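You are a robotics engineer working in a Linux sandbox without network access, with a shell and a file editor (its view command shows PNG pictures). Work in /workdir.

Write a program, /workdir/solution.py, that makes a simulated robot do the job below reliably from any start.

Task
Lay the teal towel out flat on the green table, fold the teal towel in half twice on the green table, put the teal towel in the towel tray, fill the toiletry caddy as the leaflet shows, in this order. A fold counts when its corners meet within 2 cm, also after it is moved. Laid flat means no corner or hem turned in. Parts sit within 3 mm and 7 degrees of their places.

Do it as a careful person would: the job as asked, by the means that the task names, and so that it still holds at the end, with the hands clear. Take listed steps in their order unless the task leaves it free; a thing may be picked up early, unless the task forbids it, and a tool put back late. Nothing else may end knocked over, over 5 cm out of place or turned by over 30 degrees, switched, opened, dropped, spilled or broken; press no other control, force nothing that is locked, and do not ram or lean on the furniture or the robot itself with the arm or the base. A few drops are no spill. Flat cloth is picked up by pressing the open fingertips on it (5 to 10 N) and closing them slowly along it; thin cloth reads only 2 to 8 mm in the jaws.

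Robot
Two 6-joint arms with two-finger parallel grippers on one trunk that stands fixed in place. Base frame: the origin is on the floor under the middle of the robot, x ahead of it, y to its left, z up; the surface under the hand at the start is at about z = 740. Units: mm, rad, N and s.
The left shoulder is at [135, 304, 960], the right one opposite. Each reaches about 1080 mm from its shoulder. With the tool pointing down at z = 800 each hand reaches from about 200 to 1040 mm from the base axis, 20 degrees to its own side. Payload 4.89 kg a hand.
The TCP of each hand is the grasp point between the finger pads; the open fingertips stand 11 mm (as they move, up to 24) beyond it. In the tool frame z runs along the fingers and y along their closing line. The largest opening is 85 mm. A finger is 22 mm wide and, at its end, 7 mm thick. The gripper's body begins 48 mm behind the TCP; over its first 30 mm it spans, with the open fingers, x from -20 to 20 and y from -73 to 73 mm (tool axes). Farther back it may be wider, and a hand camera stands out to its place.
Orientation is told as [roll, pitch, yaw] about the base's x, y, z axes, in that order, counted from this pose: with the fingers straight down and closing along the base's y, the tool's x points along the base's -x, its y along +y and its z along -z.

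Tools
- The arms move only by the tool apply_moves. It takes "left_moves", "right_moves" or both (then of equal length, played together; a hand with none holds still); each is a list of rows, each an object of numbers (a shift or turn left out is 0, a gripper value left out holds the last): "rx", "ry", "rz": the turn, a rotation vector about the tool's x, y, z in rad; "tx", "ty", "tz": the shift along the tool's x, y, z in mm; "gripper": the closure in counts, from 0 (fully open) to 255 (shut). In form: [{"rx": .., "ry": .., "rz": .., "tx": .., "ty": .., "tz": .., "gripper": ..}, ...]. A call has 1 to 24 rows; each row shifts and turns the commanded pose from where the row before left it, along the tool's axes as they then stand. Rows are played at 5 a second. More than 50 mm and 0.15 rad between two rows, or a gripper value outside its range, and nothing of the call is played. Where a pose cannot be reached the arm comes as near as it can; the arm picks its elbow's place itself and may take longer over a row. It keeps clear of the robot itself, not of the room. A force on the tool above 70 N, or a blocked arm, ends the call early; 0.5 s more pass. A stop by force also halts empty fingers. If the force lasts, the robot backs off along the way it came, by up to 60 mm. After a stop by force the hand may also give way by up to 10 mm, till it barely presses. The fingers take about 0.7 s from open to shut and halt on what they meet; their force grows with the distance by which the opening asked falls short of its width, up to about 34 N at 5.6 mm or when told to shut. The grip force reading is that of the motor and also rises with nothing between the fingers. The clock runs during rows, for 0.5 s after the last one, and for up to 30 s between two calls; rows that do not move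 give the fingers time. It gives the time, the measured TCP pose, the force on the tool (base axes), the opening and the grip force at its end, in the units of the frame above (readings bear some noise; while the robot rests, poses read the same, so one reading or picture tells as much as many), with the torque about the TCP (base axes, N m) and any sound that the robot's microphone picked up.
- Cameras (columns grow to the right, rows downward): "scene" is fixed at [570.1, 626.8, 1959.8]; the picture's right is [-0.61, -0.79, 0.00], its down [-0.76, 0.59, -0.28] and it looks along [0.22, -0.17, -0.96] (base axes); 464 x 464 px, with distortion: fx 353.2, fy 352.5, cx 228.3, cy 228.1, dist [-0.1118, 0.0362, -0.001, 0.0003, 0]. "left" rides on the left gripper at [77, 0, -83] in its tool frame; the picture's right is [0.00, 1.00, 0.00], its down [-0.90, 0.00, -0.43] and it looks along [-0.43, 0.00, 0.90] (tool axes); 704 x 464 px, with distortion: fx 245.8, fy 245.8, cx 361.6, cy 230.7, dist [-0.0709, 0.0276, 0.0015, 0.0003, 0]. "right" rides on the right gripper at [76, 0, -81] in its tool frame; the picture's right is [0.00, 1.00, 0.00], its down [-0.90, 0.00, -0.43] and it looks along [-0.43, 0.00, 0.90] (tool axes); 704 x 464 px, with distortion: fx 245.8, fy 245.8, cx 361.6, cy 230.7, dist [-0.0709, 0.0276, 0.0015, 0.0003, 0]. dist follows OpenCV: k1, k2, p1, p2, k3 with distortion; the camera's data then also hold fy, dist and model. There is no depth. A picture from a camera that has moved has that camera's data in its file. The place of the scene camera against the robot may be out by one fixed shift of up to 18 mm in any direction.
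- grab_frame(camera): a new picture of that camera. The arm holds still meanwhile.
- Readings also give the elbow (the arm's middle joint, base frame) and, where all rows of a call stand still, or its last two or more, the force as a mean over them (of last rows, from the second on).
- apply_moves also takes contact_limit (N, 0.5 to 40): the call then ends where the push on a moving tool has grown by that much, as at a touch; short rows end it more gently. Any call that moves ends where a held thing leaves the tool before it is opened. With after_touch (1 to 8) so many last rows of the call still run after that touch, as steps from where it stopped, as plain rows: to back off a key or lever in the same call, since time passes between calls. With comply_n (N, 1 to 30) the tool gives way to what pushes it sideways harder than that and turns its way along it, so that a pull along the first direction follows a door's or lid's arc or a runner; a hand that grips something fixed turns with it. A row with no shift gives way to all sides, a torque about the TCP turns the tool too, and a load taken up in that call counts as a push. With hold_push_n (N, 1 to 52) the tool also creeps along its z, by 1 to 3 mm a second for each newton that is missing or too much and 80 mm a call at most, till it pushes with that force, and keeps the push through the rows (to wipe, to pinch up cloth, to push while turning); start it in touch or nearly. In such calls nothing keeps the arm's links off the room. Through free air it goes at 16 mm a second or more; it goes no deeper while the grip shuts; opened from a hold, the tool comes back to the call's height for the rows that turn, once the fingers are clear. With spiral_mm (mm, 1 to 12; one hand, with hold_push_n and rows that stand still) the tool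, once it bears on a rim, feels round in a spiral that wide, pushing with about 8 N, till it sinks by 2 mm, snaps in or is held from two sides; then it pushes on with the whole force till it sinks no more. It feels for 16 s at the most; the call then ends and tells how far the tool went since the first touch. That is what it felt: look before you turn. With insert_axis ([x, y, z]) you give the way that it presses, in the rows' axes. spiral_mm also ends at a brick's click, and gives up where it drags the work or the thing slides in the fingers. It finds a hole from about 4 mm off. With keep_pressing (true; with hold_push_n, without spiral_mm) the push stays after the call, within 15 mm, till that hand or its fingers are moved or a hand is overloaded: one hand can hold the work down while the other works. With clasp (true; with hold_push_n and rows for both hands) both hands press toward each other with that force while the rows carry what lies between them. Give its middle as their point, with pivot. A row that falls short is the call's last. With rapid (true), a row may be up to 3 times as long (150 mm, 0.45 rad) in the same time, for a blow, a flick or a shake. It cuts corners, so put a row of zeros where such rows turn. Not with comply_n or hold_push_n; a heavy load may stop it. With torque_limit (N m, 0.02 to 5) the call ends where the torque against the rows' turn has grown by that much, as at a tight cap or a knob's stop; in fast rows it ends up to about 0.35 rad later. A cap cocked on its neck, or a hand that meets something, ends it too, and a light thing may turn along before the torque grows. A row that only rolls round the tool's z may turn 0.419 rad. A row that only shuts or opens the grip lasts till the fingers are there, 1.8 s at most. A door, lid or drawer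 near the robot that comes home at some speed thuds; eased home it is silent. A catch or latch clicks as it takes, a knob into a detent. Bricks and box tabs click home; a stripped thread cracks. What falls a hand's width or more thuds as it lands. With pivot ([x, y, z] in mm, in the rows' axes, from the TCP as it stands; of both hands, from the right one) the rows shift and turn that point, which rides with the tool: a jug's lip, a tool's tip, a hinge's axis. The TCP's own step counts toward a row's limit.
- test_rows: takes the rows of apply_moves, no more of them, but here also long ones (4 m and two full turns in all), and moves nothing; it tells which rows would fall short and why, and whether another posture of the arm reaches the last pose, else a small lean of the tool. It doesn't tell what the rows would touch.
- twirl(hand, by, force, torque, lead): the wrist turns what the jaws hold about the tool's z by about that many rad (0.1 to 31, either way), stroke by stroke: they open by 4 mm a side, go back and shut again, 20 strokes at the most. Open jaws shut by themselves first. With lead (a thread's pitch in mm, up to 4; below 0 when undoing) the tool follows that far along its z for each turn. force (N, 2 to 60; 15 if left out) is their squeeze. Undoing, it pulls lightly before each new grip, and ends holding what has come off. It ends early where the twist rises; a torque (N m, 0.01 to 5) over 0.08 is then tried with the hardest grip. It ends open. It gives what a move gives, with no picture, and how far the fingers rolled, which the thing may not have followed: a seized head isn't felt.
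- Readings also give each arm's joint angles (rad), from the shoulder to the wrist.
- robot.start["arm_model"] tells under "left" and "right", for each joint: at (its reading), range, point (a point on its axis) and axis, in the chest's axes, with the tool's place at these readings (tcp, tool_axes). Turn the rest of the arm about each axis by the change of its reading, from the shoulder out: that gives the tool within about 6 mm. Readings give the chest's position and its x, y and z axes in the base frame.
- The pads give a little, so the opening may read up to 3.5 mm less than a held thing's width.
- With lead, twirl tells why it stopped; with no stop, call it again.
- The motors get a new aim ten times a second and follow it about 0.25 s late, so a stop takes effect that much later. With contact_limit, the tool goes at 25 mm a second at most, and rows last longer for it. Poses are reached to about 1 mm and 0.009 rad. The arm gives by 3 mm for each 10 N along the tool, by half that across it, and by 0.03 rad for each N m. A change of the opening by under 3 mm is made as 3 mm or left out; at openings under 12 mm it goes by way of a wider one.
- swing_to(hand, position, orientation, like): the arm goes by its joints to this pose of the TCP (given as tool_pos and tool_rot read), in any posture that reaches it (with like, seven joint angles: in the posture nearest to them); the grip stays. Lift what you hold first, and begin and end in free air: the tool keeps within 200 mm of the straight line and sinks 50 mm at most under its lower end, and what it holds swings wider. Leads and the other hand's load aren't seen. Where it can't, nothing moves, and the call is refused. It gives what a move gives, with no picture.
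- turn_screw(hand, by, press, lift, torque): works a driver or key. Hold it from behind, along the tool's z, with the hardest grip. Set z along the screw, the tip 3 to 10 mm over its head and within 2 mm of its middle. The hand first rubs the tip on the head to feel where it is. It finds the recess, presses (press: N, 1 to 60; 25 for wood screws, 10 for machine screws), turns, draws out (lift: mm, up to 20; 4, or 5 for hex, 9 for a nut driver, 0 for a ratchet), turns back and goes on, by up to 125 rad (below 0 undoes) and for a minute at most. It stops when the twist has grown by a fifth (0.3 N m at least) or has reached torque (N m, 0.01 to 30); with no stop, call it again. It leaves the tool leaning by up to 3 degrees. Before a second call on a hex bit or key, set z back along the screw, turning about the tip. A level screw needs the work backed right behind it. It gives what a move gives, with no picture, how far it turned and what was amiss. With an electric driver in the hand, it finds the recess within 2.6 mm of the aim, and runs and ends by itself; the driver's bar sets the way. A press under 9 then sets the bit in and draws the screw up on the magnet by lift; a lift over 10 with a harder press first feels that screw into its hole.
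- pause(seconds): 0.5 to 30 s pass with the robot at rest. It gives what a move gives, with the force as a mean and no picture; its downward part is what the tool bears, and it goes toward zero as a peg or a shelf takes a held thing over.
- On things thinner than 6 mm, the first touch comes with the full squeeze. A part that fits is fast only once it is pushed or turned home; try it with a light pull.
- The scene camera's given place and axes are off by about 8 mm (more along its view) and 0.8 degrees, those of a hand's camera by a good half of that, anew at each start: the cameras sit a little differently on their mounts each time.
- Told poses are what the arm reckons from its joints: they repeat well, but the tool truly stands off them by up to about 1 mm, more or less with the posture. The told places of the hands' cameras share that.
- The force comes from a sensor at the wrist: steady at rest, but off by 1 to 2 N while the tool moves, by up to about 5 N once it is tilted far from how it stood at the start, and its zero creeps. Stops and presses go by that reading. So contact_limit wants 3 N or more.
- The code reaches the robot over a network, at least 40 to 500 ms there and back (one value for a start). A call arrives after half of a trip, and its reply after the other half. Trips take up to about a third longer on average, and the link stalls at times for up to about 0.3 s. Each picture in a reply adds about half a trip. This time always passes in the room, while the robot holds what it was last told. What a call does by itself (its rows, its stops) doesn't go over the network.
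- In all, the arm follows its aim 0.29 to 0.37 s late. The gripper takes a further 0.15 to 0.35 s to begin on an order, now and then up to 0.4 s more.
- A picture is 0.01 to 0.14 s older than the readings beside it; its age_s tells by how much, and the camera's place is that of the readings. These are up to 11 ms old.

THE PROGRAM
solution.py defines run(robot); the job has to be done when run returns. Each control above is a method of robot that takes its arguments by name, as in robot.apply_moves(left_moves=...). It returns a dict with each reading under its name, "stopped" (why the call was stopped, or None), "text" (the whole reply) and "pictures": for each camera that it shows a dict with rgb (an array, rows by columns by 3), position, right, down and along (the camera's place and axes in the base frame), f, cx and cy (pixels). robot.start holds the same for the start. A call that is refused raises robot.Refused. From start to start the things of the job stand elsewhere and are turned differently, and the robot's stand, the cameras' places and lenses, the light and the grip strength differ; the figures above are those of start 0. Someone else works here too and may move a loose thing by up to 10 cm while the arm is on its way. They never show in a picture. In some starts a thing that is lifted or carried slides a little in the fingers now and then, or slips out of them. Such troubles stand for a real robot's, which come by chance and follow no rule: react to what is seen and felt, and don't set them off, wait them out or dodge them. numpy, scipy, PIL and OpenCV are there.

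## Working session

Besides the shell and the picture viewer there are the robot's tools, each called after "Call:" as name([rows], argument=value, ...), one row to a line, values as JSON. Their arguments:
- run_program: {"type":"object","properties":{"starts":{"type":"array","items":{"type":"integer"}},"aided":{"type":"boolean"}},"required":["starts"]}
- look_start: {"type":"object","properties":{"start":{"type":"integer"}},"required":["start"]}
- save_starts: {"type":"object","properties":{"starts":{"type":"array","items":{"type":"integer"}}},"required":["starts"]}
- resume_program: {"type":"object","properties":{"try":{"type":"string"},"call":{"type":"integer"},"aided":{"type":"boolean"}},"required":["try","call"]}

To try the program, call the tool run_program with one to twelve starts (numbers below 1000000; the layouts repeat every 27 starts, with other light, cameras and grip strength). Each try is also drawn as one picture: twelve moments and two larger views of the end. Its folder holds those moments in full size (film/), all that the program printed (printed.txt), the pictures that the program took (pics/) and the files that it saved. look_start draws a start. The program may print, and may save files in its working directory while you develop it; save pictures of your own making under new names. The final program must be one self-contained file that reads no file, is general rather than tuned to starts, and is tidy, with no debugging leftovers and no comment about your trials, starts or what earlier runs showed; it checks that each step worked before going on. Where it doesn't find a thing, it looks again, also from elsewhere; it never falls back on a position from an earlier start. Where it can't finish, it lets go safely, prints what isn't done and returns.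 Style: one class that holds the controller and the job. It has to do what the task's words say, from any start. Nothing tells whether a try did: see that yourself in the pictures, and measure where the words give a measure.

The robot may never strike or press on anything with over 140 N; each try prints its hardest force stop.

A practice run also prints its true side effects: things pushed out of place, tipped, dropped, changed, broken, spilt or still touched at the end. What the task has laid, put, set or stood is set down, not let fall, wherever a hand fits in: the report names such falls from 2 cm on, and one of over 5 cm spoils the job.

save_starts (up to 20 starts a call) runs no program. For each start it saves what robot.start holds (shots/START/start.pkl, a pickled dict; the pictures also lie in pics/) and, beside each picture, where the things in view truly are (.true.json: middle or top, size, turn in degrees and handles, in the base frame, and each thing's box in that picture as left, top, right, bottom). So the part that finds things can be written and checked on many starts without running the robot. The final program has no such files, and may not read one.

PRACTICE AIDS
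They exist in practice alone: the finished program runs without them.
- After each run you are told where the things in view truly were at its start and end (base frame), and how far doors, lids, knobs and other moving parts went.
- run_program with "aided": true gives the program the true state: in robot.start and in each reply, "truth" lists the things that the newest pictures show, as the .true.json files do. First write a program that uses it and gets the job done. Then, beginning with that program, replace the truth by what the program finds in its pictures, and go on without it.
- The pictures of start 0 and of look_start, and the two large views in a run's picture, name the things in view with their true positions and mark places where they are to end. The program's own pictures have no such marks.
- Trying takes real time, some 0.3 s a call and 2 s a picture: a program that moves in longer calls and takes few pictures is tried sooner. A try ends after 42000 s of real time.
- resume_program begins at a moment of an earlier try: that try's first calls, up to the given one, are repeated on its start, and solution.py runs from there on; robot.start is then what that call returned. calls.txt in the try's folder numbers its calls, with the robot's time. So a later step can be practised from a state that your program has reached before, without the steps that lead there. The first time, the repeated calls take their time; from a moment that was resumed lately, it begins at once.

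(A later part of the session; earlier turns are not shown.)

```bash
cd /workdir && cat src/00_head.py src/10_motion.py
```

```text
"""Lay a towel flat, fold it twice, put it in its tray and fill a toiletry caddy.

Lengths are in mm and angles in rad. Towel work is planned in table coordinates (u, v):
u runs along the near edge toward the tray, v runs into the table from that edge.
"""
import itertools
import math
from collections import namedtuple

import cv2
import numpy as np
from scipy import ndimage, optimize
from scipy.spatial.transform import Rotation

PI = math.pi
UP = np.array([0.0, 0.0, 1.0])

# Robot
HANDS = ('left', 'right')
TOOL_DOWN = np.diag([-1.0, 1.0, -1.0])
ARM_BASE = {'left': np.array([60.0, 420.0, 960.0]), 'right': np.array([60.0, -420.0, 960.0])}
MAX_STRETCH = 812.0
MAX_WRIST = 2.9
NEAREST_WRIST = 342.0
TIP = 24.0
HAND_HULL = np.array([(sign * x, side * y, z) for sign in (-1, 1) for side in (-1, 1) for x, y, z in (
    (11, 25, TIP), (11, 45, -15), (20, 0, -48), (20, 40, -48), (20, 73, -48), (42, 25, -78))] + [(95, -22, -70), (95, 22, -70), (60, 0, -70)])

# Colours as log(R/G), log(B/G), log(G), each relative to the table top
PALETTE = {
    'table': (0, 0, -.1), 'teal': (-.39, .11, -.4), 'board': (.23, -.11, -.1), 'wood': (.33, -.28, 0),
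    'dark wood': (.38, -.38, -.8), 'white': (.12, .1, .3), 'grey': (.1, .05, -.5), 'green': (-.27, -.24, -.45),
    'pink': (.53, .22, -.3), 'blue': (-.33, .5, -.5), 'orange': (.6, -.62, -.3), 'lavender': (.24, .28, 0),
    'yellow': (.27, -1, .1), 'terracotta': (.52, -.15, -.25), 'brown': (.41, -.13, -.68), 'faded brown': (.28, .02, -.25)}

# Towel and tray
TOWEL_WIDTH = 295.0
TOWEL_LENGTH = 410.0
LAYER = 5.0
INSET = 16.0
OVERHANG = 27.0
FOLDED_SIZES = {1: (208.0, 304.0), 2: (151.0, 208.0)}
LAYER_CREEP = np.array([(0, -2), (-3, -3), (3, 3), (4, 5)])
WHOLE_LANE = (-20, 230), 420, 1
TRAY_INSIDE = (228.0, 288.0)
TRAY_HEIGHT = 28.0
MAP_PITCH = 1.5
MAP = np.stack(np.meshgrid(np.arange(-360, 640, MAP_PITCH), np.arange(-90, 600, MAP_PITCH)), -1)

# inward: the direction that halves the corner; flaw: how far it is from a sharp right angle between straight edges
Corner = namedtuple('Corner', 'point inward flaw')
Shape = namedtuple('Shape', 'line corners area')

# Caddy: x runs from the leaflet's left to its right, y from front to back
BOARD_HEIGHT = 9.0
CADDY_SIZE = (200.0, 122.0)
CADDY_HEIGHT = 20.0
POCKET_DEPTH = 10.0
POCKET_PLAY = 1.2
BOTTLE_WIDTH = 30.0
BOTTLE_BODY = 62.0
BULGE = 5.0  # seen aslant, the outline of a lying bottle is so far above its axis
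LABEL_HALF_ANGLE = 1.34
OVER_LOW_PARTS = 41.0
OVER_ALL_PARTS = 106.0

# top: diameter or sides of the top face; foot: the same of what enters a pocket;
# hold: how far the fingertips reach down from the top; seat: height of the foot over the pocket's floor
Part = namedtuple('Part', 'name colour top foot height hold place seat')
PARTS = (
    Part('shampoo', 'green', (22,), (30,), 77, 12, (-72, 35), 0),
    Part('conditioner', 'pink', (22,), (30,), 77, 12, (-24, 35), 0),
    Part('shower gel', 'blue', (22,), (30,), 77, 12, (24, 35), 0),
    Part('body lotion', 'orange', (22,), (30,), 77, 12, (72, 35), 0),
    Part('lip balm tin', 'yellow', (34,), (34,), 23, 8, (72, -27), 0),
    Part('cotton bud pot', 'terracotta', (40,), (40,), 50, 18, (14, -27), 0),
    Part('soap dish', 'white', (58, 46), (58, 46), 20, 6.5, (-60, -27), 0),
    Part('pot lid', 'brown', (42,), None, 17, 7, (14, -27), 43),
    Part('soap', 'lavender', (44, 32), None, 15.5, 4.5, (-60, -27), 12.5))
BOTTLES, SOAP = PARTS[:4], PARTS[-1]
TALL = {part for part in PARTS if part.height > 30}


# ---------------------------------------------------------------- geometry

def wrap(angle, period=2 * PI):
    return (angle + period / 2) % period - period / 2


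def unit(angle):
    return np.stack([np.cos(angle), np.sin(angle)], -1)


def bearing(vector):
    return math.atan2(vector[1], vector[0])


def norm(vectors):
    return np.linalg.norm(vectors, axis=-1)


def turned(points, angle):
    cos, sin = math.cos(angle), math.sin(angle)
    return np.asarray(points, float) @ np.array([[cos, sin], [-sin, cos]])


def placed(spot, points):
    """Points given in the axes of a spot (x, y, turn), in the axes that the spot is given in."""
    return spot[:2] + turned(points, spot[2])


def raised(points, z):
    points = np.asarray(points, float)
    return np.concatenate([points, np.broadcast_to(z, points.shape[:-1])[..., None]], -1)


def grid(centre, half, pitch):
    steps = np.arange(-half, half + pitch / 2, pitch)
    return np.stack(np.meshgrid(steps, steps), -1) + centre


def outline(size, count=32):
    """Points and outward normals of a circle (one size) or a rectangle (two), about the origin."""
    if len(size) == 1:
        normals = unit(np.arange(count) * 2 * PI / count)
        return normals * size[0] / 2, normals
    normals = np.repeat(unit(np.arange(4) * PI / 2), count // 4, 0)
    sideways = np.tile(np.linspace(-.7, .7, count // 4), 4)[:, None] * turned(normals, PI / 2)
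    return (normals + sideways) * size / 2, normals


def outside(points, size):
    """How far points lie outside a circle or rectangle about the origin; negative within."""
    if len(size) == 1:
        return norm(points) - size[0] / 2
    return (np.abs(points) - np.divide(size, 2)).max(-1)


def fingertip(opening):
    """How far the fingertips stand beyond the TCP."""
    return np.interp(opening, (23, 44, 58, 85), (24.3, 22.4, 19.8, 11.4))


def attitude(yaw, lean=(0, 0)):
    """Tool axes for a yaw and a lean (a level vector: where the fingers tilt to, and by how much)."""
    turn = Rotation.from_rotvec([lean[1], -lean[0], 0]) * Rotation.from_rotvec([0, 0, yaw])
    return turn.as_matrix() @ TOOL_DOWN


def posture(hand, position, axes):
    """Stretch of the arm, the bearing of its first joint and the turn of its last one for a tool pose."""
    wrist = position - 242 * axes[:, 2] - ARM_BASE[hand]
    radius = math.sqrt(max(wrist[0] ** 2 + wrist[1] ** 2 - 134 ** 2, 1))
    swing = bearing(wrist) + math.atan2(134, radius) * (1 if hand == 'left' else -1)
    ahead = raised(unit(swing), 0)
    link = np.cross(axes[:, 2], np.cross(UP, ahead))
    link /= norm(link)
    turn = math.atan2(np.cross(link, axes[:, 0]) @ axes[:, 2], -link @ axes[:, 0])
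    return math.hypot(radius - 100 * link @ ahead, wrist[2] - 100 * link[2]), swing, turn


def coordinates(hand, position, axes):
    """A pose as position, yaw and lean, the yaw unwrapped so that blending stays in the wrist's range."""
    level = norm(axes[:2, 2])
    lean = axes[:2, 2] * math.atan2(level, -axes[2, 2]) / max(level, 1e-9)
    spin = (attitude(0, lean) @ TOOL_DOWN).T @ axes @ TOOL_DOWN
    yaw = sum(posture(hand, position, axes)[1:])
    return np.r_[position, yaw + wrap(bearing(spin[:, 0]) - yaw), lean]


def azimuth(hand, point):
    return bearing(point[:2] - ARM_BASE[hand][:2])


def distance(hand, point):
    return norm(point[..., :2] - ARM_BASE[hand][:2])


def within_reach(hand, position, axes):
    """The pose, drawn toward the arm's base as far as the arm's length asks."""
    while posture(hand, position, axes)[0] > MAX_STRETCH + 2 and distance(hand, position) > 300:
        position = position - raised(2 * unit(azimuth(hand, position)), 0)
    return position, axes


def aim(hand, tip, yaw, toward, lean=0.0):
    """The pose with the fingertips at a point that leans toward a bearing no more than it has to."""
    for lean in np.arange(lean, max(lean + .01, 1.3), .02):
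        axes = attitude(yaw, lean * unit(toward))
        position = tip - TIP * axes[:, 2]
        if posture(hand, position, axes)[0] < MAX_STRETCH:
            break
    return position, axes


def outward(hand, tip, lean=0.0, roll=0.0):
    """The pose that reaches farthest: leaning away from the arm's base, the camera on top unless rolled."""
    for aside in np.arange(.08, .5, .02):
        toward = azimuth(hand, tip) + (-aside if hand == 'left' else aside)
        pose = aim(hand, tip, toward + PI + roll, toward, lean)
        if abs(posture(hand, *pose)[2]) < MAX_WRIST + .04:
            break
    return pose


# ---------------------------------------------------------------- pictures

def remounted(view, error):
    """The view with its camera shifted and turned by a mount error, in the camera's own axes."""
    position, axes = view['told']
    return dict(view, position=position + error[:3] @ axes, axes=Rotation.from_rotvec(error[3:]).as_matrix() @ axes)


def project(view, points):
    local = (points - view['position']) @ view['axes'].T
    depth = np.maximum(local[..., 2], 1e-3)
    x, y = local[..., 0] / depth, local[..., 1] / depth
    k1, k2, p1, p2, k3 = view['dist']
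    r2 = x * x + y * y
    gain = 1 + k1 * r2 + k2 * r2 ** 2 + k3 * r2 ** 3
    pixels = np.stack([view['cx'] + view['f'] * (x * gain + 2 * p1 * x * y + p2 * (r2 + 2 * x * x)),
                       view['cy'] + view['fy'] * (y * gain + 2 * p2 * x * y + p1 * (r2 + 2 * y * y))], -1)
    return np.where(r2[..., None] < 4, pixels, -1e4)


def sample(view, image, points):
    """An image's values where points (rows by columns by 3) appear; NaN where they are out of sight."""
    return cv2.remap(image, project(view, points).astype(np.float32), None, cv2.INTER_LINEAR,
                     borderMode=cv2.BORDER_CONSTANT, borderValue=(np.nan,) * 4)


def share(views, colours, points):
    """In what share of the views that see them the points have one of these colours, in any of its shades."""
    wanted = [index for index, name in enumerate(PALETTE) if name.split()[-1] in colours]
    seen = np.array([sample(view, np.where(view['hidden'], np.nan, np.isin(view['label'], wanted)).astype(np.float32),
                            points) for view in views])
    return np.nansum(seen, 0) / np.maximum(np.isfinite(seen).sum(0), 1)


def find_edges(view, points, normals, reach, rising):
    """Search across an outline for its edge; gives which points have one, its pixels and its pixel normals."""
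    steps = np.arange(-reach - .5, reach + .6, .25)
    profiles = sample(view, view['contrast'], points[:, None] + steps[:, None] * normals[:, None])
    slopes = ndimage.gaussian_filter1d(np.nan_to_num(profiles), 2, axis=1, order=1, mode='nearest') * 4
    strength = np.where(rising[:, None], slopes[..., 0], norm(slopes))
    rows, best = np.arange(len(points)), strength[:, 2:-2].argmax(1) + 2
    before, peak, after = (strength[rows, best + shift] for shift in (-1, 0, 1))
    found = np.isfinite(profiles).all((1, 2)) & (peak >= np.maximum(before, after)) & (peak > np.where(rising, 2, 5))
    offsets = steps[best] + .125 * np.clip((before - after) / (before - 2 * peak + after - 1e-9), -1, 1)
    edge = (points + offsets[:, None] * normals)[found]
    pixels = project(view, edge)
    across = turned(project(view, edge + .1 * np.cross(normals[found], UP)) - pixels, PI / 2)
    return found, pixels, across / norm(across)[:, None]


def fit_outline(views, model, guess, slack, reaches, rising=False, far_side=False, mount=False):
    """Fit model(parameters) -> (points, normals) to the edges in the views.

    slack holds each parameter's expected spread about the guess. rising marks the points whose normals lead onto wood,
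    far_side those that count only where they face away from the camera. With mount, the last six parameters
    are the camera's mount error. Gives the parameters and the share of the outline that agrees.
    """
    def cameras(x):
        return [remounted(view, x[-6:]) for view in views] if mount else views

    def misses(x):
        points = model(x)[0]
        return np.concatenate([((project(view, points[used]) - pixels) * across).sum(1)
                               for view, (used, pixels, across) in zip(cameras(x), edges)])

    fitted = guess = np.array(guess, float)
    for reach in reaches:
        points, normals = model(fitted)
        edges, sought = [], 0
        for view in cameras(fitted):
            sight = points - view['position']
            facing = far_side * (sight * normals).sum(1) > -.08 * norm(sight)
            used = np.flatnonzero(facing & np.isfinite(sample(view, view['contrast'], points[None])[0, :, 0]))
            if len(used):
                found, pixels, across = find_edges(view, points[used], normals[used], reach, np.broadcast_to(rising, len(points))[used])
                edges.append((used[found], pixels, across))
            else:
                edges.append((used, np.zeros((0, 2)), np.zeros((0, 2))))
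            sought += len(used)
        fitted = optimize.least_squares(lambda x: np.r_[misses(x), (x - guess) / slack * .3], fitted, x_scale=slack,
                                        loss='cauchy', f_scale=reach / 3).x
    return fitted, (np.abs(misses(fitted)) < .7).sum() / max(sought, 24)


def flat_model(points, normals, heights=0):
    """Model of level outlines with the parameters x, y, z, yaw."""
    return lambda x: (raised(turned(points, x[3]) + x[:2], x[2] + heights), raised(turned(normals, x[3]), 0))


def top_model(part):
    """Model of a part's top with the parameters x, y, z, yaw and the lean of a tool that points straight at it."""
    points, normals = (raised(column, 0) for column in outline(part.top))

    def model(x):
        turn = attitude(x[3], x[4:]) @ TOOL_DOWN
        return points @ turn.T + x[:3], normals @ turn.T

    return model


def match(area, size, pitch):
    """For each cell, how well an area fills a circle or rectangle there and ends around it, and at what yaw."""
    cells = grid(0, pitch * math.ceil((norm(size) / 2 + 7) / pitch), pitch)
    yaws = np.arange(0, PI, PI / 24) if len(size) == 2 else [0.0]
    scores = []
    for yaw in yaws:
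        gap = outside(turned(cells, -yaw), size)
        within, around = gap < -1, (gap > 1.5) & (gap < 6)
        scores.append(cv2.filter2D(area, -1, within / within.sum() - around / around.sum(), borderType=cv2.BORDER_CONSTANT))
    return np.max(scores, 0), np.asarray(yaws)[np.argmax(scores, 0)]


def largest(mask):
    labels, count = ndimage.label(mask)
    return labels == np.bincount(labels[mask]).argmax() if count else mask


def lowest_tips(mask, points):
    """The downward tips of the largest patch in a mask over an upright grid of points, its rows rising."""
    mask = largest(mask)
    rows = ndimage.gaussian_filter1d(np.where(mask.any(0), mask.argmax(0), len(mask)).astype(float), .7)
    tips = np.flatnonzero((rows == ndimage.minimum_filter1d(rows, 21)) & (rows < rows.min() + 50) & mask.any(0))
    return [points[mask[:, column].argmax(), column] for column in tips]


def hem_ends(view, points):
    """How much each point looks like the end of a hem in a view from the side, and where it shows: up and aside."""
    centre = points.mean(0) - view['position']
    ahead = raised(unit(bearing(centre)), 0)
    plane = np.array([np.cross(UP, ahead), UP])
    tint = np.nan_to_num(sample(view, view['tint'], points.mean(0) + grid(0, 70, .5) @ plane))
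    teal = ndimage.maximum_filter(ndimage.uniform_filter((tint[..., 0] < -.1) * 1.0, (6, 3)), (1, 7))
    aside, up = (norm(ndimage.gaussian_filter(tint[..., ::2] * (1, .6), (2, 1.5, 0), order)) for order in ((0, 1, 0), (1, 0, 0)))
    rays = points - view['position']
    shown = (rays * (centre @ ahead / (rays @ ahead))[:, None] - centre) @ plane[::-1].T
    return ndimage.map_coordinates(teal * np.tanh(np.maximum(aside - up / 2, 0) / .04), (shown.T + 70) * 2, order=1), shown


def crossing(one, other):
    """Where two rays, each given by its start and a point near its target, pass each other, and by how much they miss."""
    (a, along_a), (b, along_b) = ((start, through - start) for start, through in (one, other))
    spans = np.linalg.lstsq(np.c_[along_a, -along_b], b - a, rcond=None)[0].clip(.7, 1.3)
    a, b = a + spans[0] * along_a, b + spans[1] * along_b
    return (a + b) / 2, norm(a - b)


def straight_line(points):
    """A point on the line through some points, its direction from the first to the last, and their scatter."""
    centre = points.mean(0)
    _, spread, axes = np.linalg.svd(points - centre, full_matrices=False)
    return centre, axes[0] * np.sign(axes[0] @ (points[-1] - points[0])), spread[1] / math.sqrt(len(points))


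def trace(mask):
    """The outline, the convex corners and the area of the largest patch in a mask over MAP."""
    mask = largest(ndimage.binary_opening(mask))
    if mask.sum() < 1500:
        return None
    columns, rows = max(cv2.findContours(mask.astype(np.uint8), cv2.RETR_EXTERNAL, cv2.CHAIN_APPROX_NONE)[0], key=len)[:, 0].T
    line = ndimage.gaussian_filter1d(MAP[rows, columns], 1, axis=0, mode='wrap')
    run = np.cumsum(norm(line - np.roll(line, 1, 0)))
    line = np.stack([np.interp(np.arange(0, run[-1], 2), run, axis, period=run[-1]) for axis in line.T], -1)
    before, after = line - np.roll(line, 9, 0), np.roll(line, -9, 0) - line
    bend = np.arctan2((turned(before, -PI / 2) * after).sum(1), (before * after).sum(1))
    corners = []
    for index in np.flatnonzero((bend > .8) & (bend == ndimage.maximum_filter1d(bend, 19, mode='wrap'))):
        (a, along_a, rough_a), (b, along_b, rough_b) = (
            straight_line(line[(index + side * np.arange(4, 24)) % len(line)]) for side in (-1, 1))
        point = a + along_a * np.linalg.lstsq(np.c_[along_a, -along_b], b - a, rcond=None)[0][0]
        blunt = norm(line - point).min()
        flaw = 12 * abs(along_a @ along_b) + 3 * (rough_a + rough_b) + blunt
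        corners.append(Corner(point if blunt < 10 else line[index], unit(bearing(along_a + along_b)), flaw))
    return Shape(line, corners, cv2.contourArea(line.astype(np.float32)))


class Housekeeper:
    """Controls the robot and does the job."""

    def __init__(self, robot):
        self.robot = robot
        self.reading = robot.start
        self.mount = {camera: np.zeros(6) for camera in (*HANDS, 'scene')}
        self.tints = dict.fromkeys(self.mount, (0, np.float32([-.13, -.1, 5.2])))
        self.table_z = 740.0
        self.origin = self.heading = self.board = self.caddy = None
        self.towel_view = WHOLE_LANE
        self.clearance = np.full(MAP.shape[:2], 999.0)
        self.last_seen = {}
        self.seated = set()

    # ------------------------------------------------------------ moving

    def pose(self, hand):
        rotation = Rotation.from_euler('xyz', self.reading[hand + '_tool_rot'])
        return np.array(self.reading[hand + '_tool_pos'], float), rotation.as_matrix() @ TOOL_DOWN

    def opening(self, hand):
        return self.reading[hand + '_opening']

    def play(self, rows, **options):
        """Play rows, given by hand, as far as they are in reach; False if a call was stopped."""
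        for first in range(0, len(next(iter(rows.values()))), 24):
            moves = {hand + '_moves': rows[hand][first:first + 24] for hand in rows}
            self.reading = self.robot.apply_moves(**moves, **options)
            if self.reading['stopped'] or 'out of reach' in self.reading['text']:
                break
        return not self.reading['stopped']

    def move(self, *stations, step=45.0, opening=None, rest=1, retreat=True, **options):
        """Go through stations, each a dict of hand: (position, axes); False if the hands did not get there.

        Hands that run into something go back a little on the way that they came.
        """
        rows = {hand: [] for hand in stations[0]}
        path = {hand: [self.pose(hand)] for hand in rows}
        grip = {} if opening is None else {'gripper': round((85 - opening) * 3)}
        for station in stations:
            legs = {hand: (coordinates(hand, *path[hand][-1]), coordinates(hand, *within_reach(hand, *station[hand]))) for hand in rows}
            count = max(math.ceil(max(norm(b[:3] - a[:3]) / step, (abs(b[3] - a[3]) + norm(b[4:] - a[4:])) / .148, .1))
                        for a, b in legs.values())
            for hand, (a, b) in legs.items():
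                for blend in np.linspace(a, b, count + 1)[1:]:
                    (position, axes), following = path[hand][-1], attitude(blend[3], blend[4:])
                    change = np.r_[(blend[:3] - position) @ axes, Rotation.from_matrix(axes.T @ following).as_rotvec()]
                    rows[hand].append(dict(zip(('tx', 'ty', 'tz', 'rx', 'ry', 'rz'), change.tolist()), **grip))
                    path[hand].append((blend[:3], following))
        if self.play({hand: rows[hand] + [{}] * rest for hand in rows}, **options):
            return all(norm(self.pose(hand)[0] - path[hand][-1][0]) < 50 for hand in rows)
        if retreat and any(words in self.reading['stopped'] for words in ('passed its limit', 'something outside')):
            reached = sum(norm([pose[0] for pose in path[hand]] - self.pose(hand)[0]) for hand in rows).argmin()
            self.move({hand: path[hand][max(reached - math.ceil(60 / step), 0)] for hand in rows}, step=8, retreat=False)
        return False

    def shift(self, hands, offset, **options):
        return self.move({hand: (self.pose(hand)[0] + offset, self.pose(hand)[1]) for hand in hands}, **options)

    def set_fingers(self, hands, opening):
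        self.play({hand: [{'gripper': round((85 - opening) * 3)}] for hand in hands})

    def go(self, position, axes, **options):
        return self.move({'left': (position, axes)}, **options)

    def park(self, hand):
        """Raise a hand and take it back beside the robot."""
        position, axes = self.pose(hand)
        home = raised(ARM_BASE[hand][:2] + (380, 100 if hand == 'left' else 0), self.table_z + 330)
        inward = (home - position) * (1, 1, 0) * .1
        self.move({hand: (raised((position + inward)[:2], max(position[2], self.table_z + 220)), axes)},
                  {hand: (home, attitude(0 if hand == 'left' else 1.5))}, opening=85, rest=0)

    def can_turn_to(self, xy, yaw):
        """Whether the left wrist reaches this yaw with the tool upright."""
        return abs(posture('left', raised(xy, 900), attitude(yaw))[2]) < MAX_WRIST
```

```bash
cd /workdir && cat src/20_see.py src/35_job.py; sed -n 1,200p src/30_towel.py
```

```text
    # ------------------------------------------------------------ looking

    def world(self, uv, height=0.0):
        """Base-frame points from table coordinates and a height over the table."""
        return raised(self.origin + turned(np.multiply(uv, (1, -1)), self.heading), self.table_z + np.asarray(height))

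    def on_table(self, points):
        return turned(np.asarray(points)[..., :2] - self.origin, -self.heading) * (1, -1)

    def look(self, camera='left', load=None):
        picture = self.robot.grab_frame(camera=camera)['pictures'][camera]
        told = picture['position'], np.array([picture['right'], picture['down'], picture['along']])
        view = remounted(dict(picture, told=told), self.mount[camera])
        view['hidden'] = self.gripper_mask(camera, view, load)
        rgb = cv2.GaussianBlur(picture['rgb'].astype(np.float32), (0, 0), .7)
        tint = np.log(rgb + 6) @ np.float32([[1, 0, 0], [-1, -1, 1], [0, 1, 0]])
        tint -= self.table_tint(camera, view, tint)
        view['label'] = np.argmin([norm((tint - np.float32(colour)) * np.float32([1, 1, .22])) for colour in PALETTE.values()], 0)
        view['label'][rgb.min(-1) > 245] = list(PALETTE).index('white')
        tint[view['hidden']] = rgb[view['hidden']] = np.nan
        view['tint'] = tint
        view['contrast'] = rgb @ np.float32([[1, .3, 1, 0], [0, .3, -1, -1], [-.5, .3, 0, 1]])
        return view

    def table_tint(self, camera, view, tint):
        """The commonest greenish tint at the table's height, from the camera's widest view downward so far."""
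        seen = sample(view, tint, raised(grid((900, 200), 1100, 30), self.table_z)).reshape(-1, 3)
        seen = seen[(seen[:, 0] + seen[:, 1] < -.07) & (np.abs(seen[:, 0] - seen[:, 1]) < .4) & (seen[:, 2] > 4.6)]
        alike = norm(seen[:, None, :2] - seen[:, :2]) < .035
        if view['axes'][2, 2] < -.5 and alike.sum(1).max(initial=0) > self.tints[camera][0]:
            self.tints[camera] = alike.sum(1).max(), np.median(seen[alike[alike.sum(1).argmax()]], 0)
        return self.tints[camera][1]

    def gripper_mask(self, camera, view, load):
        """The pixels of a hand's camera that its own fingers and palm hide, and a part that it holds."""
        mask = np.zeros(view['rgb'].shape[:2], np.uint8)
        if camera in HANDS:
            position, axes = self.pose(camera)
            margin = 2 if self.mount[camera].any() else 8
            inner, tip = self.opening(camera) / 2, fingertip(self.opening(camera))
            finger = np.array([(inner - margin, tip + margin), (inner + 10 + margin, tip + margin),
                               (inner - margin, tip - 45), (inner + 40 + margin, tip - 46), (85, -62), (25, -62)])
            bodies = [[(x, y, z) for y, z in profile for x in (-12 - margin, 14 + margin)]
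                      for profile in (finger, finger * (-1, 1), [(-45, -46), (45, -46), (-45, -62), (45, -62)])]
            if load:
                rim = outline([norm(load.foot or load.top) + 6])[0]
                bodies.append(np.vstack([raised(rim, tip - load.hold + depth) for depth in (-4, load.height + 4)]))
            for body in bodies:
                pixels = project(view, position + body @ axes.T)
                cv2.fillConvexPoly(mask, cv2.convexHull(pixels[pixels[:, 0] > -5e3].astype(np.int32)), 1)
        return mask > 0

    def look_at(self, target, span, turn, lean=0.0, hand='left'):
        """A picture from a hand a span away from a target; turn is the wrist's, lean is away from the camera."""
        yaw = azimuth(hand, target) + (.2 if hand == 'left' else -.2) + turn
        axes = attitude(yaw, -lean * unit(yaw + PI * (abs(turn) < 2)))
        position = target - axes @ (np.array([-.2, 0, .98]) * span + (77, 0, -83))
        self.move({hand: (position, axes)}, opening=85, rest=2)
        return self.look(hand)

    def find_table(self):
        """Set table coordinates from the scene camera."""
        for _ in range(3):
            for hand in HANDS:
                self.park(hand)
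            view = self.look('scene')
            cells = grid((900, 200), 1100, 5)
            tint = sample(view, view['tint'], raised(cells, self.table_z))
            top = largest(ndimage.binary_opening((norm(tint[..., :2]) < .06) & (np.abs(tint[..., 2]) < .6), iterations=2))
            if not top.any():
                continue
            centre, sides, degrees = cv2.minAreaRect(cells[top].astype(np.float32))
            if min(sides) > 500:
                inward = math.radians(degrees + 90 * (sides[0] > sides[1]))
                inward += PI * (unit(inward) @ centre < 0)
                self.heading = wrap(inward + PI / 2)
                self.origin = centre - unit(inward) * min(sides) / 2
                return view
        raise RuntimeError('the table was not found')

    def find_board(self, view):
        """Where to look for the toiletries: at the wooden patch on their side of the table, else in that side's middle."""
        cells = grid((-330, 310), 300, 5)
        wooden = share([view], ('board', 'wood', 'orange'), self.world(cells, 10)) > .5
        patch = largest(ndimage.binary_opening(ndimage.binary_closing(wooden, iterations=2), iterations=4))
        return cells[patch].mean(0) if patch.any() else cells.mean((0, 1))

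    # ------------------------------------------------------------ the caddy's place, and the camera's

    def uppermost(self):
        """The seated parts that no other one covers."""
        return [part for part in PARTS if part in self.seated
                and not any(other.place == part.place and other.seat > part.seat for other in self.seated)]

    def caddy_edges(self):
        """Edges of the caddy and its parts: points, outward normals, heights over its top and whether they bound a pocket."""
        shapes = [(CADDY_SIZE, (0, 0), 0, False)]
        shapes += [(np.add(part.foot, POCKET_PLAY), part.place, 0, True) for part in PARTS if part.foot and part not in self.seated]
        shapes += [(part.top, part.place, part.seat + part.height - POCKET_DEPTH, False) for part in self.uppermost()]
        edges = [(point + place, normal, height, pocket) for size, place, height, pocket in shapes
                 for point, normal in zip(*outline(size, 48 if size is CADDY_SIZE else 32))]
        return [np.array(column) for column in zip(*edges)]

    def fit_caddy(self, views, guess, slack, reaches):
        points, normals, heights, pockets = self.caddy_edges()
        return fit_outline(views, flat_model(points, normals, heights), guess, slack, reaches, pockets, ~pockets, mount=len(guess) > 4)

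    def search_caddy(self, view):
        """The caddy's rough x, y, z, yaw in one view, wherever it stands."""
        top = self.table_z + BOARD_HEIGHT + CADDY_HEIGHT
        cells = grid(view['position'][:2], 360, 2)
        slopes = np.gradient(sample(view, view['contrast'], raised(cells, top))[..., 0])[::-1]
        slopes = [cv2.GaussianBlur(np.nan_to_num(slope / (np.hypot(*slopes) + 4)), (0, 0), 1) for slope in slopes]
        points, normals, heights, pockets = self.caddy_edges()
        normals *= np.select([pockets, heights == 0], [1, -1])[:, None]
        best = -1, None
        for yaw in self.caddy[3] + np.arange(-1, 1, .05) if self.seated else np.arange(-PI, PI, .05):
            columns, rows = np.round(turned(points, yaw) / 2).astype(int).T + 60
            score = 0
            for slope, weights in zip(slopes, turned(normals, yaw).T):
                kernel = np.zeros((121, 121), np.float32)
                np.add.at(kernel, (rows, columns), weights / len(points))
                score = score + cv2.filter2D(slope, -1, kernel, borderType=cv2.BORDER_CONSTANT)
            if score.max() > best[0]:
                best = score.max(), np.r_[cells.reshape(-1, 2)[score.argmax()], top, yaw]
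        return best[1]

    def calibrate(self, hand):
        """Look at the caddy from several sides, and fit its place together with the hand camera's mount error."""
        slack = 9, 9, 3, .1, 5, 5, 12, .015, .015, .015
        for offset in ((0, 60), (0, 160), (-120, 60), (0, -40)):
            views = [self.look_at(self.world(self.board + offset), 330, PI / 2, hand=hand)]
            fitted, agreement = self.fit_caddy(views, np.r_[self.search_caddy(views[0]), np.zeros(6)], slack, (7, 5, 3, 2))
            if agreement < .5:
                continue
            for turn, lean in ((2.5, 0), (.5, 0), (.5, .5), (-1.3, .5), (-1.7, 0)):
                views.append(self.look_at(fitted[:3], 210, turn, lean, hand))
                fitted, agreement = self.fit_caddy(views, fitted, slack, (9, 5, 3, 1.5))
            if agreement > .75:
                self.caddy, self.mount[hand] = fitted[:4], fitted[4:]
                self.table_z = self.caddy[2] - CADDY_HEIGHT - BOARD_HEIGHT
                return
        raise RuntimeError('the caddy was not found')

    def track_caddy(self, views):
        """Update the caddy's place from views of it, seeking farther afield till it agrees well."""
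        known, best = self.caddy, .4
        for view, reach in [(None, 3), (None, 12)] + [(view, 5) for view in views]:
            guess = self.search_caddy(view) if view else known
            fitted, agreement = self.fit_caddy(views, guess, (5, 5, .005, .05), np.geomspace(reach, 1.2, 4))
            if agreement > best:
                self.caddy, best = fitted, agreement
            if best > .6:
                break

    # ------------------------------------------------------------ the towel's part of the job

    def lies_in_tray(self, shape):
        tray = self.find_tray()
        return tray is not None and outside(turned(shape.line - tray[:2], -tray[2]), TRAY_INSIDE).max() < 6

    def do_towel(self, rounds=100):
        """Look at the towel and take the step that its state calls for, till it lies folded in the tray.

        A poor fold is made anew; each time, the next one is judged a little less strictly.
        """
        folds = lays = mishaps = refolds = 0
        for _ in range(rounds):
            slack = 6 + min(refolds, 7)
            shape = self.see_towel(*self.towel_view)
            self.towel_view = WHOLE_LANE
            stowed = folds == 2 and shape.line[:, 0].max() > 200
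            if folds and not self.is_folded(shape, folds, slack + 10 * stowed):
                shape = self.see_towel(shape.line.mean(0), 330, 2 * folds + stowed)
                if not self.is_folded(shape, folds, slack + 10 * stowed):
                    print(f'Folding again: the outline after fold {folds} is not neat.')
                    folds, refolds = 0, refolds + 1
                    continue
            gap = self.corner_gap(shape) if folds == 2 and not stowed else 0
            if gap > 16 + slack / 4:
                print(f'Folding again: the corners lie {gap:.0f} mm apart.' if gap < math.inf else 'Folding again: a corner is hidden.')
                folds, refolds = 0, refolds + 1
            if stowed and self.lies_in_tray(shape):
                return
            end = self.free_end(shape)
            if stowed or mishaps > 2:
                folds, end = 0, None
            try:
                if folds == 2:
                    self.towel_view = self.put_in_tray(shape), 300, 5
                elif folds == 1:
                    self.towel_view, folds = (self.fold_along(shape), 260, 4), 2
                elif end and self.is_flat(shape):
                    self.towel_view, folds, lays = (self.fold_across(end), 330, 2), 1, 0
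                elif end and lays < 3:
                    lays += 1
                    self.spread(self.take_end(*end))
                else:
                    lays = 0
                    self.open_out(shape, mishaps)
                mishaps = 0
            except RuntimeError as mishap:
                print(f'Trying again: {mishap}.')
                mishaps += 1
                self.put_down()
        raise RuntimeError('the towel does not lie folded in its tray')

    # ------------------------------------------------------------ seeing the towel

    def overview(self, centre, span=420, spread=70):
        """Two pictures from above a point of the table, their long side across the table."""
        views = []
        for side in (-1, 1):
            target = self.world(centre + np.array([side * spread, 0]))
            turn = wrap(self.heading - azimuth('left', target) - .2)
            if posture('left', *self.pose('left'))[2] < turn - PI / 2 and turn > .4:
                turn -= PI
            views.append(self.look_at(target, span, turn))
        return views

    def find_edge(self):
        """Set the table's near edge exactly, from the left hand's camera."""
        for centre in ((0, 130), (0, 60), (0, 220)):
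            views = self.overview(np.array(centre), 330)
            top = largest(ndimage.binary_opening(share(views, ('table', 'teal'), self.world(MAP)) > .5, iterations=2))
            edge = MAP[top.argmax(0), np.arange(MAP.shape[1])]
            edge = edge[(np.abs(edge[:, 0]) < 200) & (np.abs(edge[:, 1]) < 80)]
            if len(edge) > 150:
                du, dv, u, v = cv2.fitLine(edge.astype(np.float32), cv2.DIST_HUBER, 0, .01, .01).ravel()
                self.origin, self.heading = self.world((0, v - u * dv / du - .7))[:2], self.heading - math.atan(dv / du)
                return
        raise RuntimeError("the table's edge was not found")

    def see_towel(self, centre, span, layers):
        """The towel's shape; also notes what else takes up room on the table. A towel that is missing may hang on a hand."""
        self.withdraw()
        for attempt, offset in enumerate(((0, 0), (0, -60), (260, 0), (-160, 0)) * 2):
            if attempt == 4:
                self.shift(['right'], 330 * UP, step=25)
                self.put_down(tangled='right')
                self.withdraw()
                centre, span, layers = WHOLE_LANE
            views = self.overview(np.add(centre, offset), span)
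            bare, teal = (share(views, colours, self.world(MAP, layers * LAYER - 2)) for colours in (('table', 'grey'), ('teal',)))
            other = share(views, set(PALETTE) - {'table', 'grey', 'teal'}, self.world(MAP))
            taken = ndimage.binary_opening(((self.clearance < 0) & (bare < .4)) | (other > .6), iterations=2) & (MAP[..., 1] > 8)
            self.clearance = MAP_PITCH * (ndimage.distance_transform_edt(~taken) - ndimage.distance_transform_edt(taken))
            shape = trace(teal > .55)
            if shape:
                return shape
        raise RuntimeError('the towel was not found')

    def corner_near(self, views, point, within, layers=1):
        """The towel's corner that lies next to a point."""
        shape = trace(share(views, ['teal'], self.world(MAP, layers * LAYER - 2)) > .55)
        corners = [corner for corner in (shape.corners if shape else []) if norm(corner.point - point) < within]
        if not corners:
            raise RuntimeError('a corner of the towel is not where it should be')
        return min(corners, key=lambda corner: corner.flaw + norm(corner.point - point) / 6), shape

    @staticmethod
    def rectangle(shape):
        """The shape's corners nearest to those of the box around it: near and far toward -u, near and far toward u."""
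        box = cv2.boxPoints(cv2.minAreaRect(shape.line.astype(np.float32)))
        box = [box[(box @ way).argmax()] for way in ((-1, -1), (-1, 1), (1, -1), (1, 1))]
        return [min(shape.corners + [Corner(point, None, 99)], key=lambda corner: norm(corner.point - point) + 40 * (corner.flaw == 99))
                for point in box]

    def is_flat(self, shape):
        a, b, c, d = corners = self.rectangle(shape)
        sides = np.array([norm(one.point - other.point) for one, other in ((a, c), (b, d), (a, b), (c, d))])
        return (max(corner.flaw for corner in corners) < 13 and shape.area > .965 * TOWEL_WIDTH * TOWEL_LENGTH
                and np.abs(sides - np.repeat([TOWEL_WIDTH, TOWEL_LENGTH], 2)).max() < 14
                and shape.line[:, 1].min() > 2 and self.room(shape.line).min() > -6)

    @staticmethod
    def is_folded(shape, folds, slack):
        """Whether the outline is a full rectangle of the size after so many folds; a layer that is out of place enlarges it."""
        sides = np.sort(cv2.minAreaRect(shape.line.astype(np.float32))[1])
        excess = sides - FOLDED_SIZES[folds]
        return excess.max() < slack and excess.min() > -8 - slack and shape.area > (.9 - slack / 150) * sides.prod()

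    def look_from(self, lens, target, first):
        """A picture from a low place, given as u, v and height, with the fingers above the camera."""
        sight = np.subtract(target, lens)
        toward = self.heading - np.clip(bearing(sight), .8, 2.3)
        axes = attitude(toward, (1.35 + .65 * math.atan2(sight[2], norm(sight[:2]))) * unit(toward))
        position = self.world(lens[:2], lens[2]) - axes @ (77, 0, -83)
        position += next((rise for rise in range(0, 110, 5) if self.fits((position + rise * UP, axes))), 110) * UP
        self.move(*[{'left': (position + 110 * UP, axes)}] * first, {'left': (position, axes)}, step=30, opening=85, rest=2)
        return self.look()

    def loose_corners(self, shape):
        """The visible corners of the twice folded towel, from the lowest up: where hems end in most views from the side."""
        corner = self.rectangle(shape)[2].point
        lenses = [np.r_[corner - max(80, (corner[1] + 35) / math.sin(way)) * unit(way), 9] for way in np.linspace(.52, 2.62, 7)]
        lenses += [np.r_[corner - 100 * unit(way), 40] for way in (2.9, 2.1, 1.3)]
        views = [self.look_from(lens, np.r_[corner, 9], index in (0, 7)) for index, lens in enumerate(lenses)]
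        self.rise(190)
        cells = np.mgrid[-34:26, -14:40, 1:34].reshape(3, -1).T + np.r_[corner, 0]
        votes, shown = map(np.array, zip(*(hem_ends(view, self.world(cells[:, :2], cells[:, 2])) for view in views)))
        found = []
        while len(found) < 4 and votes.mean(0).max() > .64:
            best = votes.mean(0).argmax()
            votes[(norm((shown - shown[:, best, None]) / (3, 2.2)) < 1) | (norm(cells - cells[best]) < 4.6)] = 0
            found.append(cells[best])
        return np.array(sorted(found, key=lambda cell: cell[2]))

    def corner_gap(self, shape):
        """The widest gap between the loose corners, as they lie and as they will lie once the towel has been carried.

        A corner that lies too far under the others is not to be seen.
        """
        corners = self.loose_corners(shape)
        if len(corners) < 4:
            return math.inf
        now, later = (norm(points - points[:, None]).max() for points in (corners[:, :2], corners[:, :2] + LAYER_CREEP))
        return max(now - 1, later)

    # ------------------------------------------------------------ room on the table

    def room(self, points):
        """The distance from points of the table to the nearest thing on it other than the towel."""
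        cells = np.round((points - MAP[0, 0]) / MAP_PITCH).astype(int).clip(0, np.subtract(MAP.shape[1::-1], 1))
        return self.clearance[cells[..., 1], cells[..., 0]]

    def fits(self, pose, margin=8):
        """Whether a hand at this pose keeps clear of the things on the table; the leaflet at the back is tall."""
        hull = pose[0] + HAND_HULL @ pose[1].T
        points = self.on_table(hull)
        exposed = (hull[:, 2] < self.table_z + TRAY_HEIGHT + margin) | (points[:, 1] > 490)
        return (self.room(points[exposed]).min(initial=999) > margin
                and all(self.gap_to_others(None, point[None, :2], point[2] - margin) > margin for point in hull))

    def choose_spot(self, size, nearest, farthest, merit, turns=np.linspace(-.12, .12, 9)):
        """Where to draw a cloth of some size onto the table, by free room and by merit(at).

        The spot is its near corner toward -u and its turn; at(x, y) gives a point of the cloth for all spots.
        """
        u, v, turn = (axis.ravel() for axis in np.meshgrid(np.arange(-260, -60, 3.0), np.arange(nearest, farthest, 6.0), turns))
        corners = np.c_[u, v + size[0] * np.maximum(-turn, 0)]

        def at(x, y):
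            return corners + x * unit(turn) + y * unit(turn + PI / 2)

        rim = [at(x, y) for x in (0, size[0]) for y in np.arange(size[1], -farthest, -12)]
        rim += [at(x, size[1]) for x in np.arange(0, size[0], 20)]
        room = self.room(np.array(rim)).min(0)
        best = (np.minimum(room, 24) + 6 * np.minimum(room - 7, 0) + merit(at) - 50 * np.abs(turn)).argmax()
        return np.r_[corners[best], turn[best]]

    def strain(self, hand, points, easy):
        """How far points of the table lie beyond a distance from an arm's base."""
        return np.maximum(distance(hand, self.world(points)) - easy, 0)

    def flat_spot(self):
        return self.choose_spot((TOWEL_WIDTH, TOWEL_LENGTH + 8), 28, 50, lambda at: (
            at(0, 0)[:, 1] / 30 - (self.strain('right', at(INSET, 0), 990) / 20) ** 2 - (np.maximum(at(INSET, 0)[:, 1] - 46, 0) / 8) ** 2
            - (self.strain('left', at(TOWEL_WIDTH - INSET, 385), 1020) / 20) ** 2))

    def ease_of_side_grip(self, grips):
        """How well the right hand can pinch at these points of the table, by room for it and by its reach."""
        tall = np.array([self.on_table(pose) for pose, _ in self.last_seen.values() if pose[2] > self.table_z + 45] + [(0, 1e4)])
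        gap = outside(tall - grips[:, None] + (32, 0), (110, 70)).min(1) - 15
        return 2 * np.minimum(gap, 14) + 2 * np.minimum(self.room(grips), 44) - self.strain('right', grips, 975) ** 2 / 40

    def fold_spot(self):
        """Where to make the first fold, so that the right hand can take its side edge for the second."""
        return self.choose_spot((TOWEL_WIDTH + 6, 240), 14, 15, lambda at: (
            self.ease_of_side_grip(at(16, 172) - at(0, 0) * (0, 1) - (0, OVERHANG)) - at(0, 0)[:, 1] / 6))

    def lane_edge(self, depth):
        """The least u at which cloth can be laid on the table, from its near edge to some depth."""
        return self.choose_spot((210, depth), 30, 31, lambda at: -at(0, 0)[:, 0] / 5, [0])[0]

    # ------------------------------------------------------------ handling cloth

    def tip(self, hand):
        """A hand's fingertips as u, v and height over the table."""
        position, axes = self.pose(hand)
        tip = position + TIP * axes[:, 2]
        return np.r_[self.on_table(tip), tip[2] - self.table_z]

    def has_cloth(self, hand):
        return 1.2 < self.opening(hand) < 20

    def square(self, right, left, height, back=0.0, lean=.2):
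        """Both hands at two points, closing across the table or turned back from that."""
        tip = self.world(left, height)
        for more in np.arange(0, .6, .02):
            pose = aim('left', tip, self.heading + PI + back + more, azimuth('left', tip))
            if -MAX_WRIST < posture('left', *pose)[2] < 1:
                break
        return {'right': outward('right', self.world(right, height), lean, back * .94), 'left': pose}

    def withdraw(self):
        """Take the empty right hand out of the way, at first straight back from the other arm."""
        position, axes = self.pose('right')
        if self.tip('right')[0] > -550 and not self.has_cloth('right'):
            back = raised(position[:2] - 70 * unit(azimuth('right', position)), max(position[2], self.table_z + 185))
            self.move({'right': (back, axes)}, {'right': outward('right', self.world((-620, 330), 300), .5)}, rest=0)

    def carry(self, *stations, **options):
        arrived = self.move(*stations, **options)
        if not all(map(self.has_cloth, stations[0])) or 'left the tool' in (self.reading['stopped'] or ''):
            raise RuntimeError('the towel slipped from the fingers')
```

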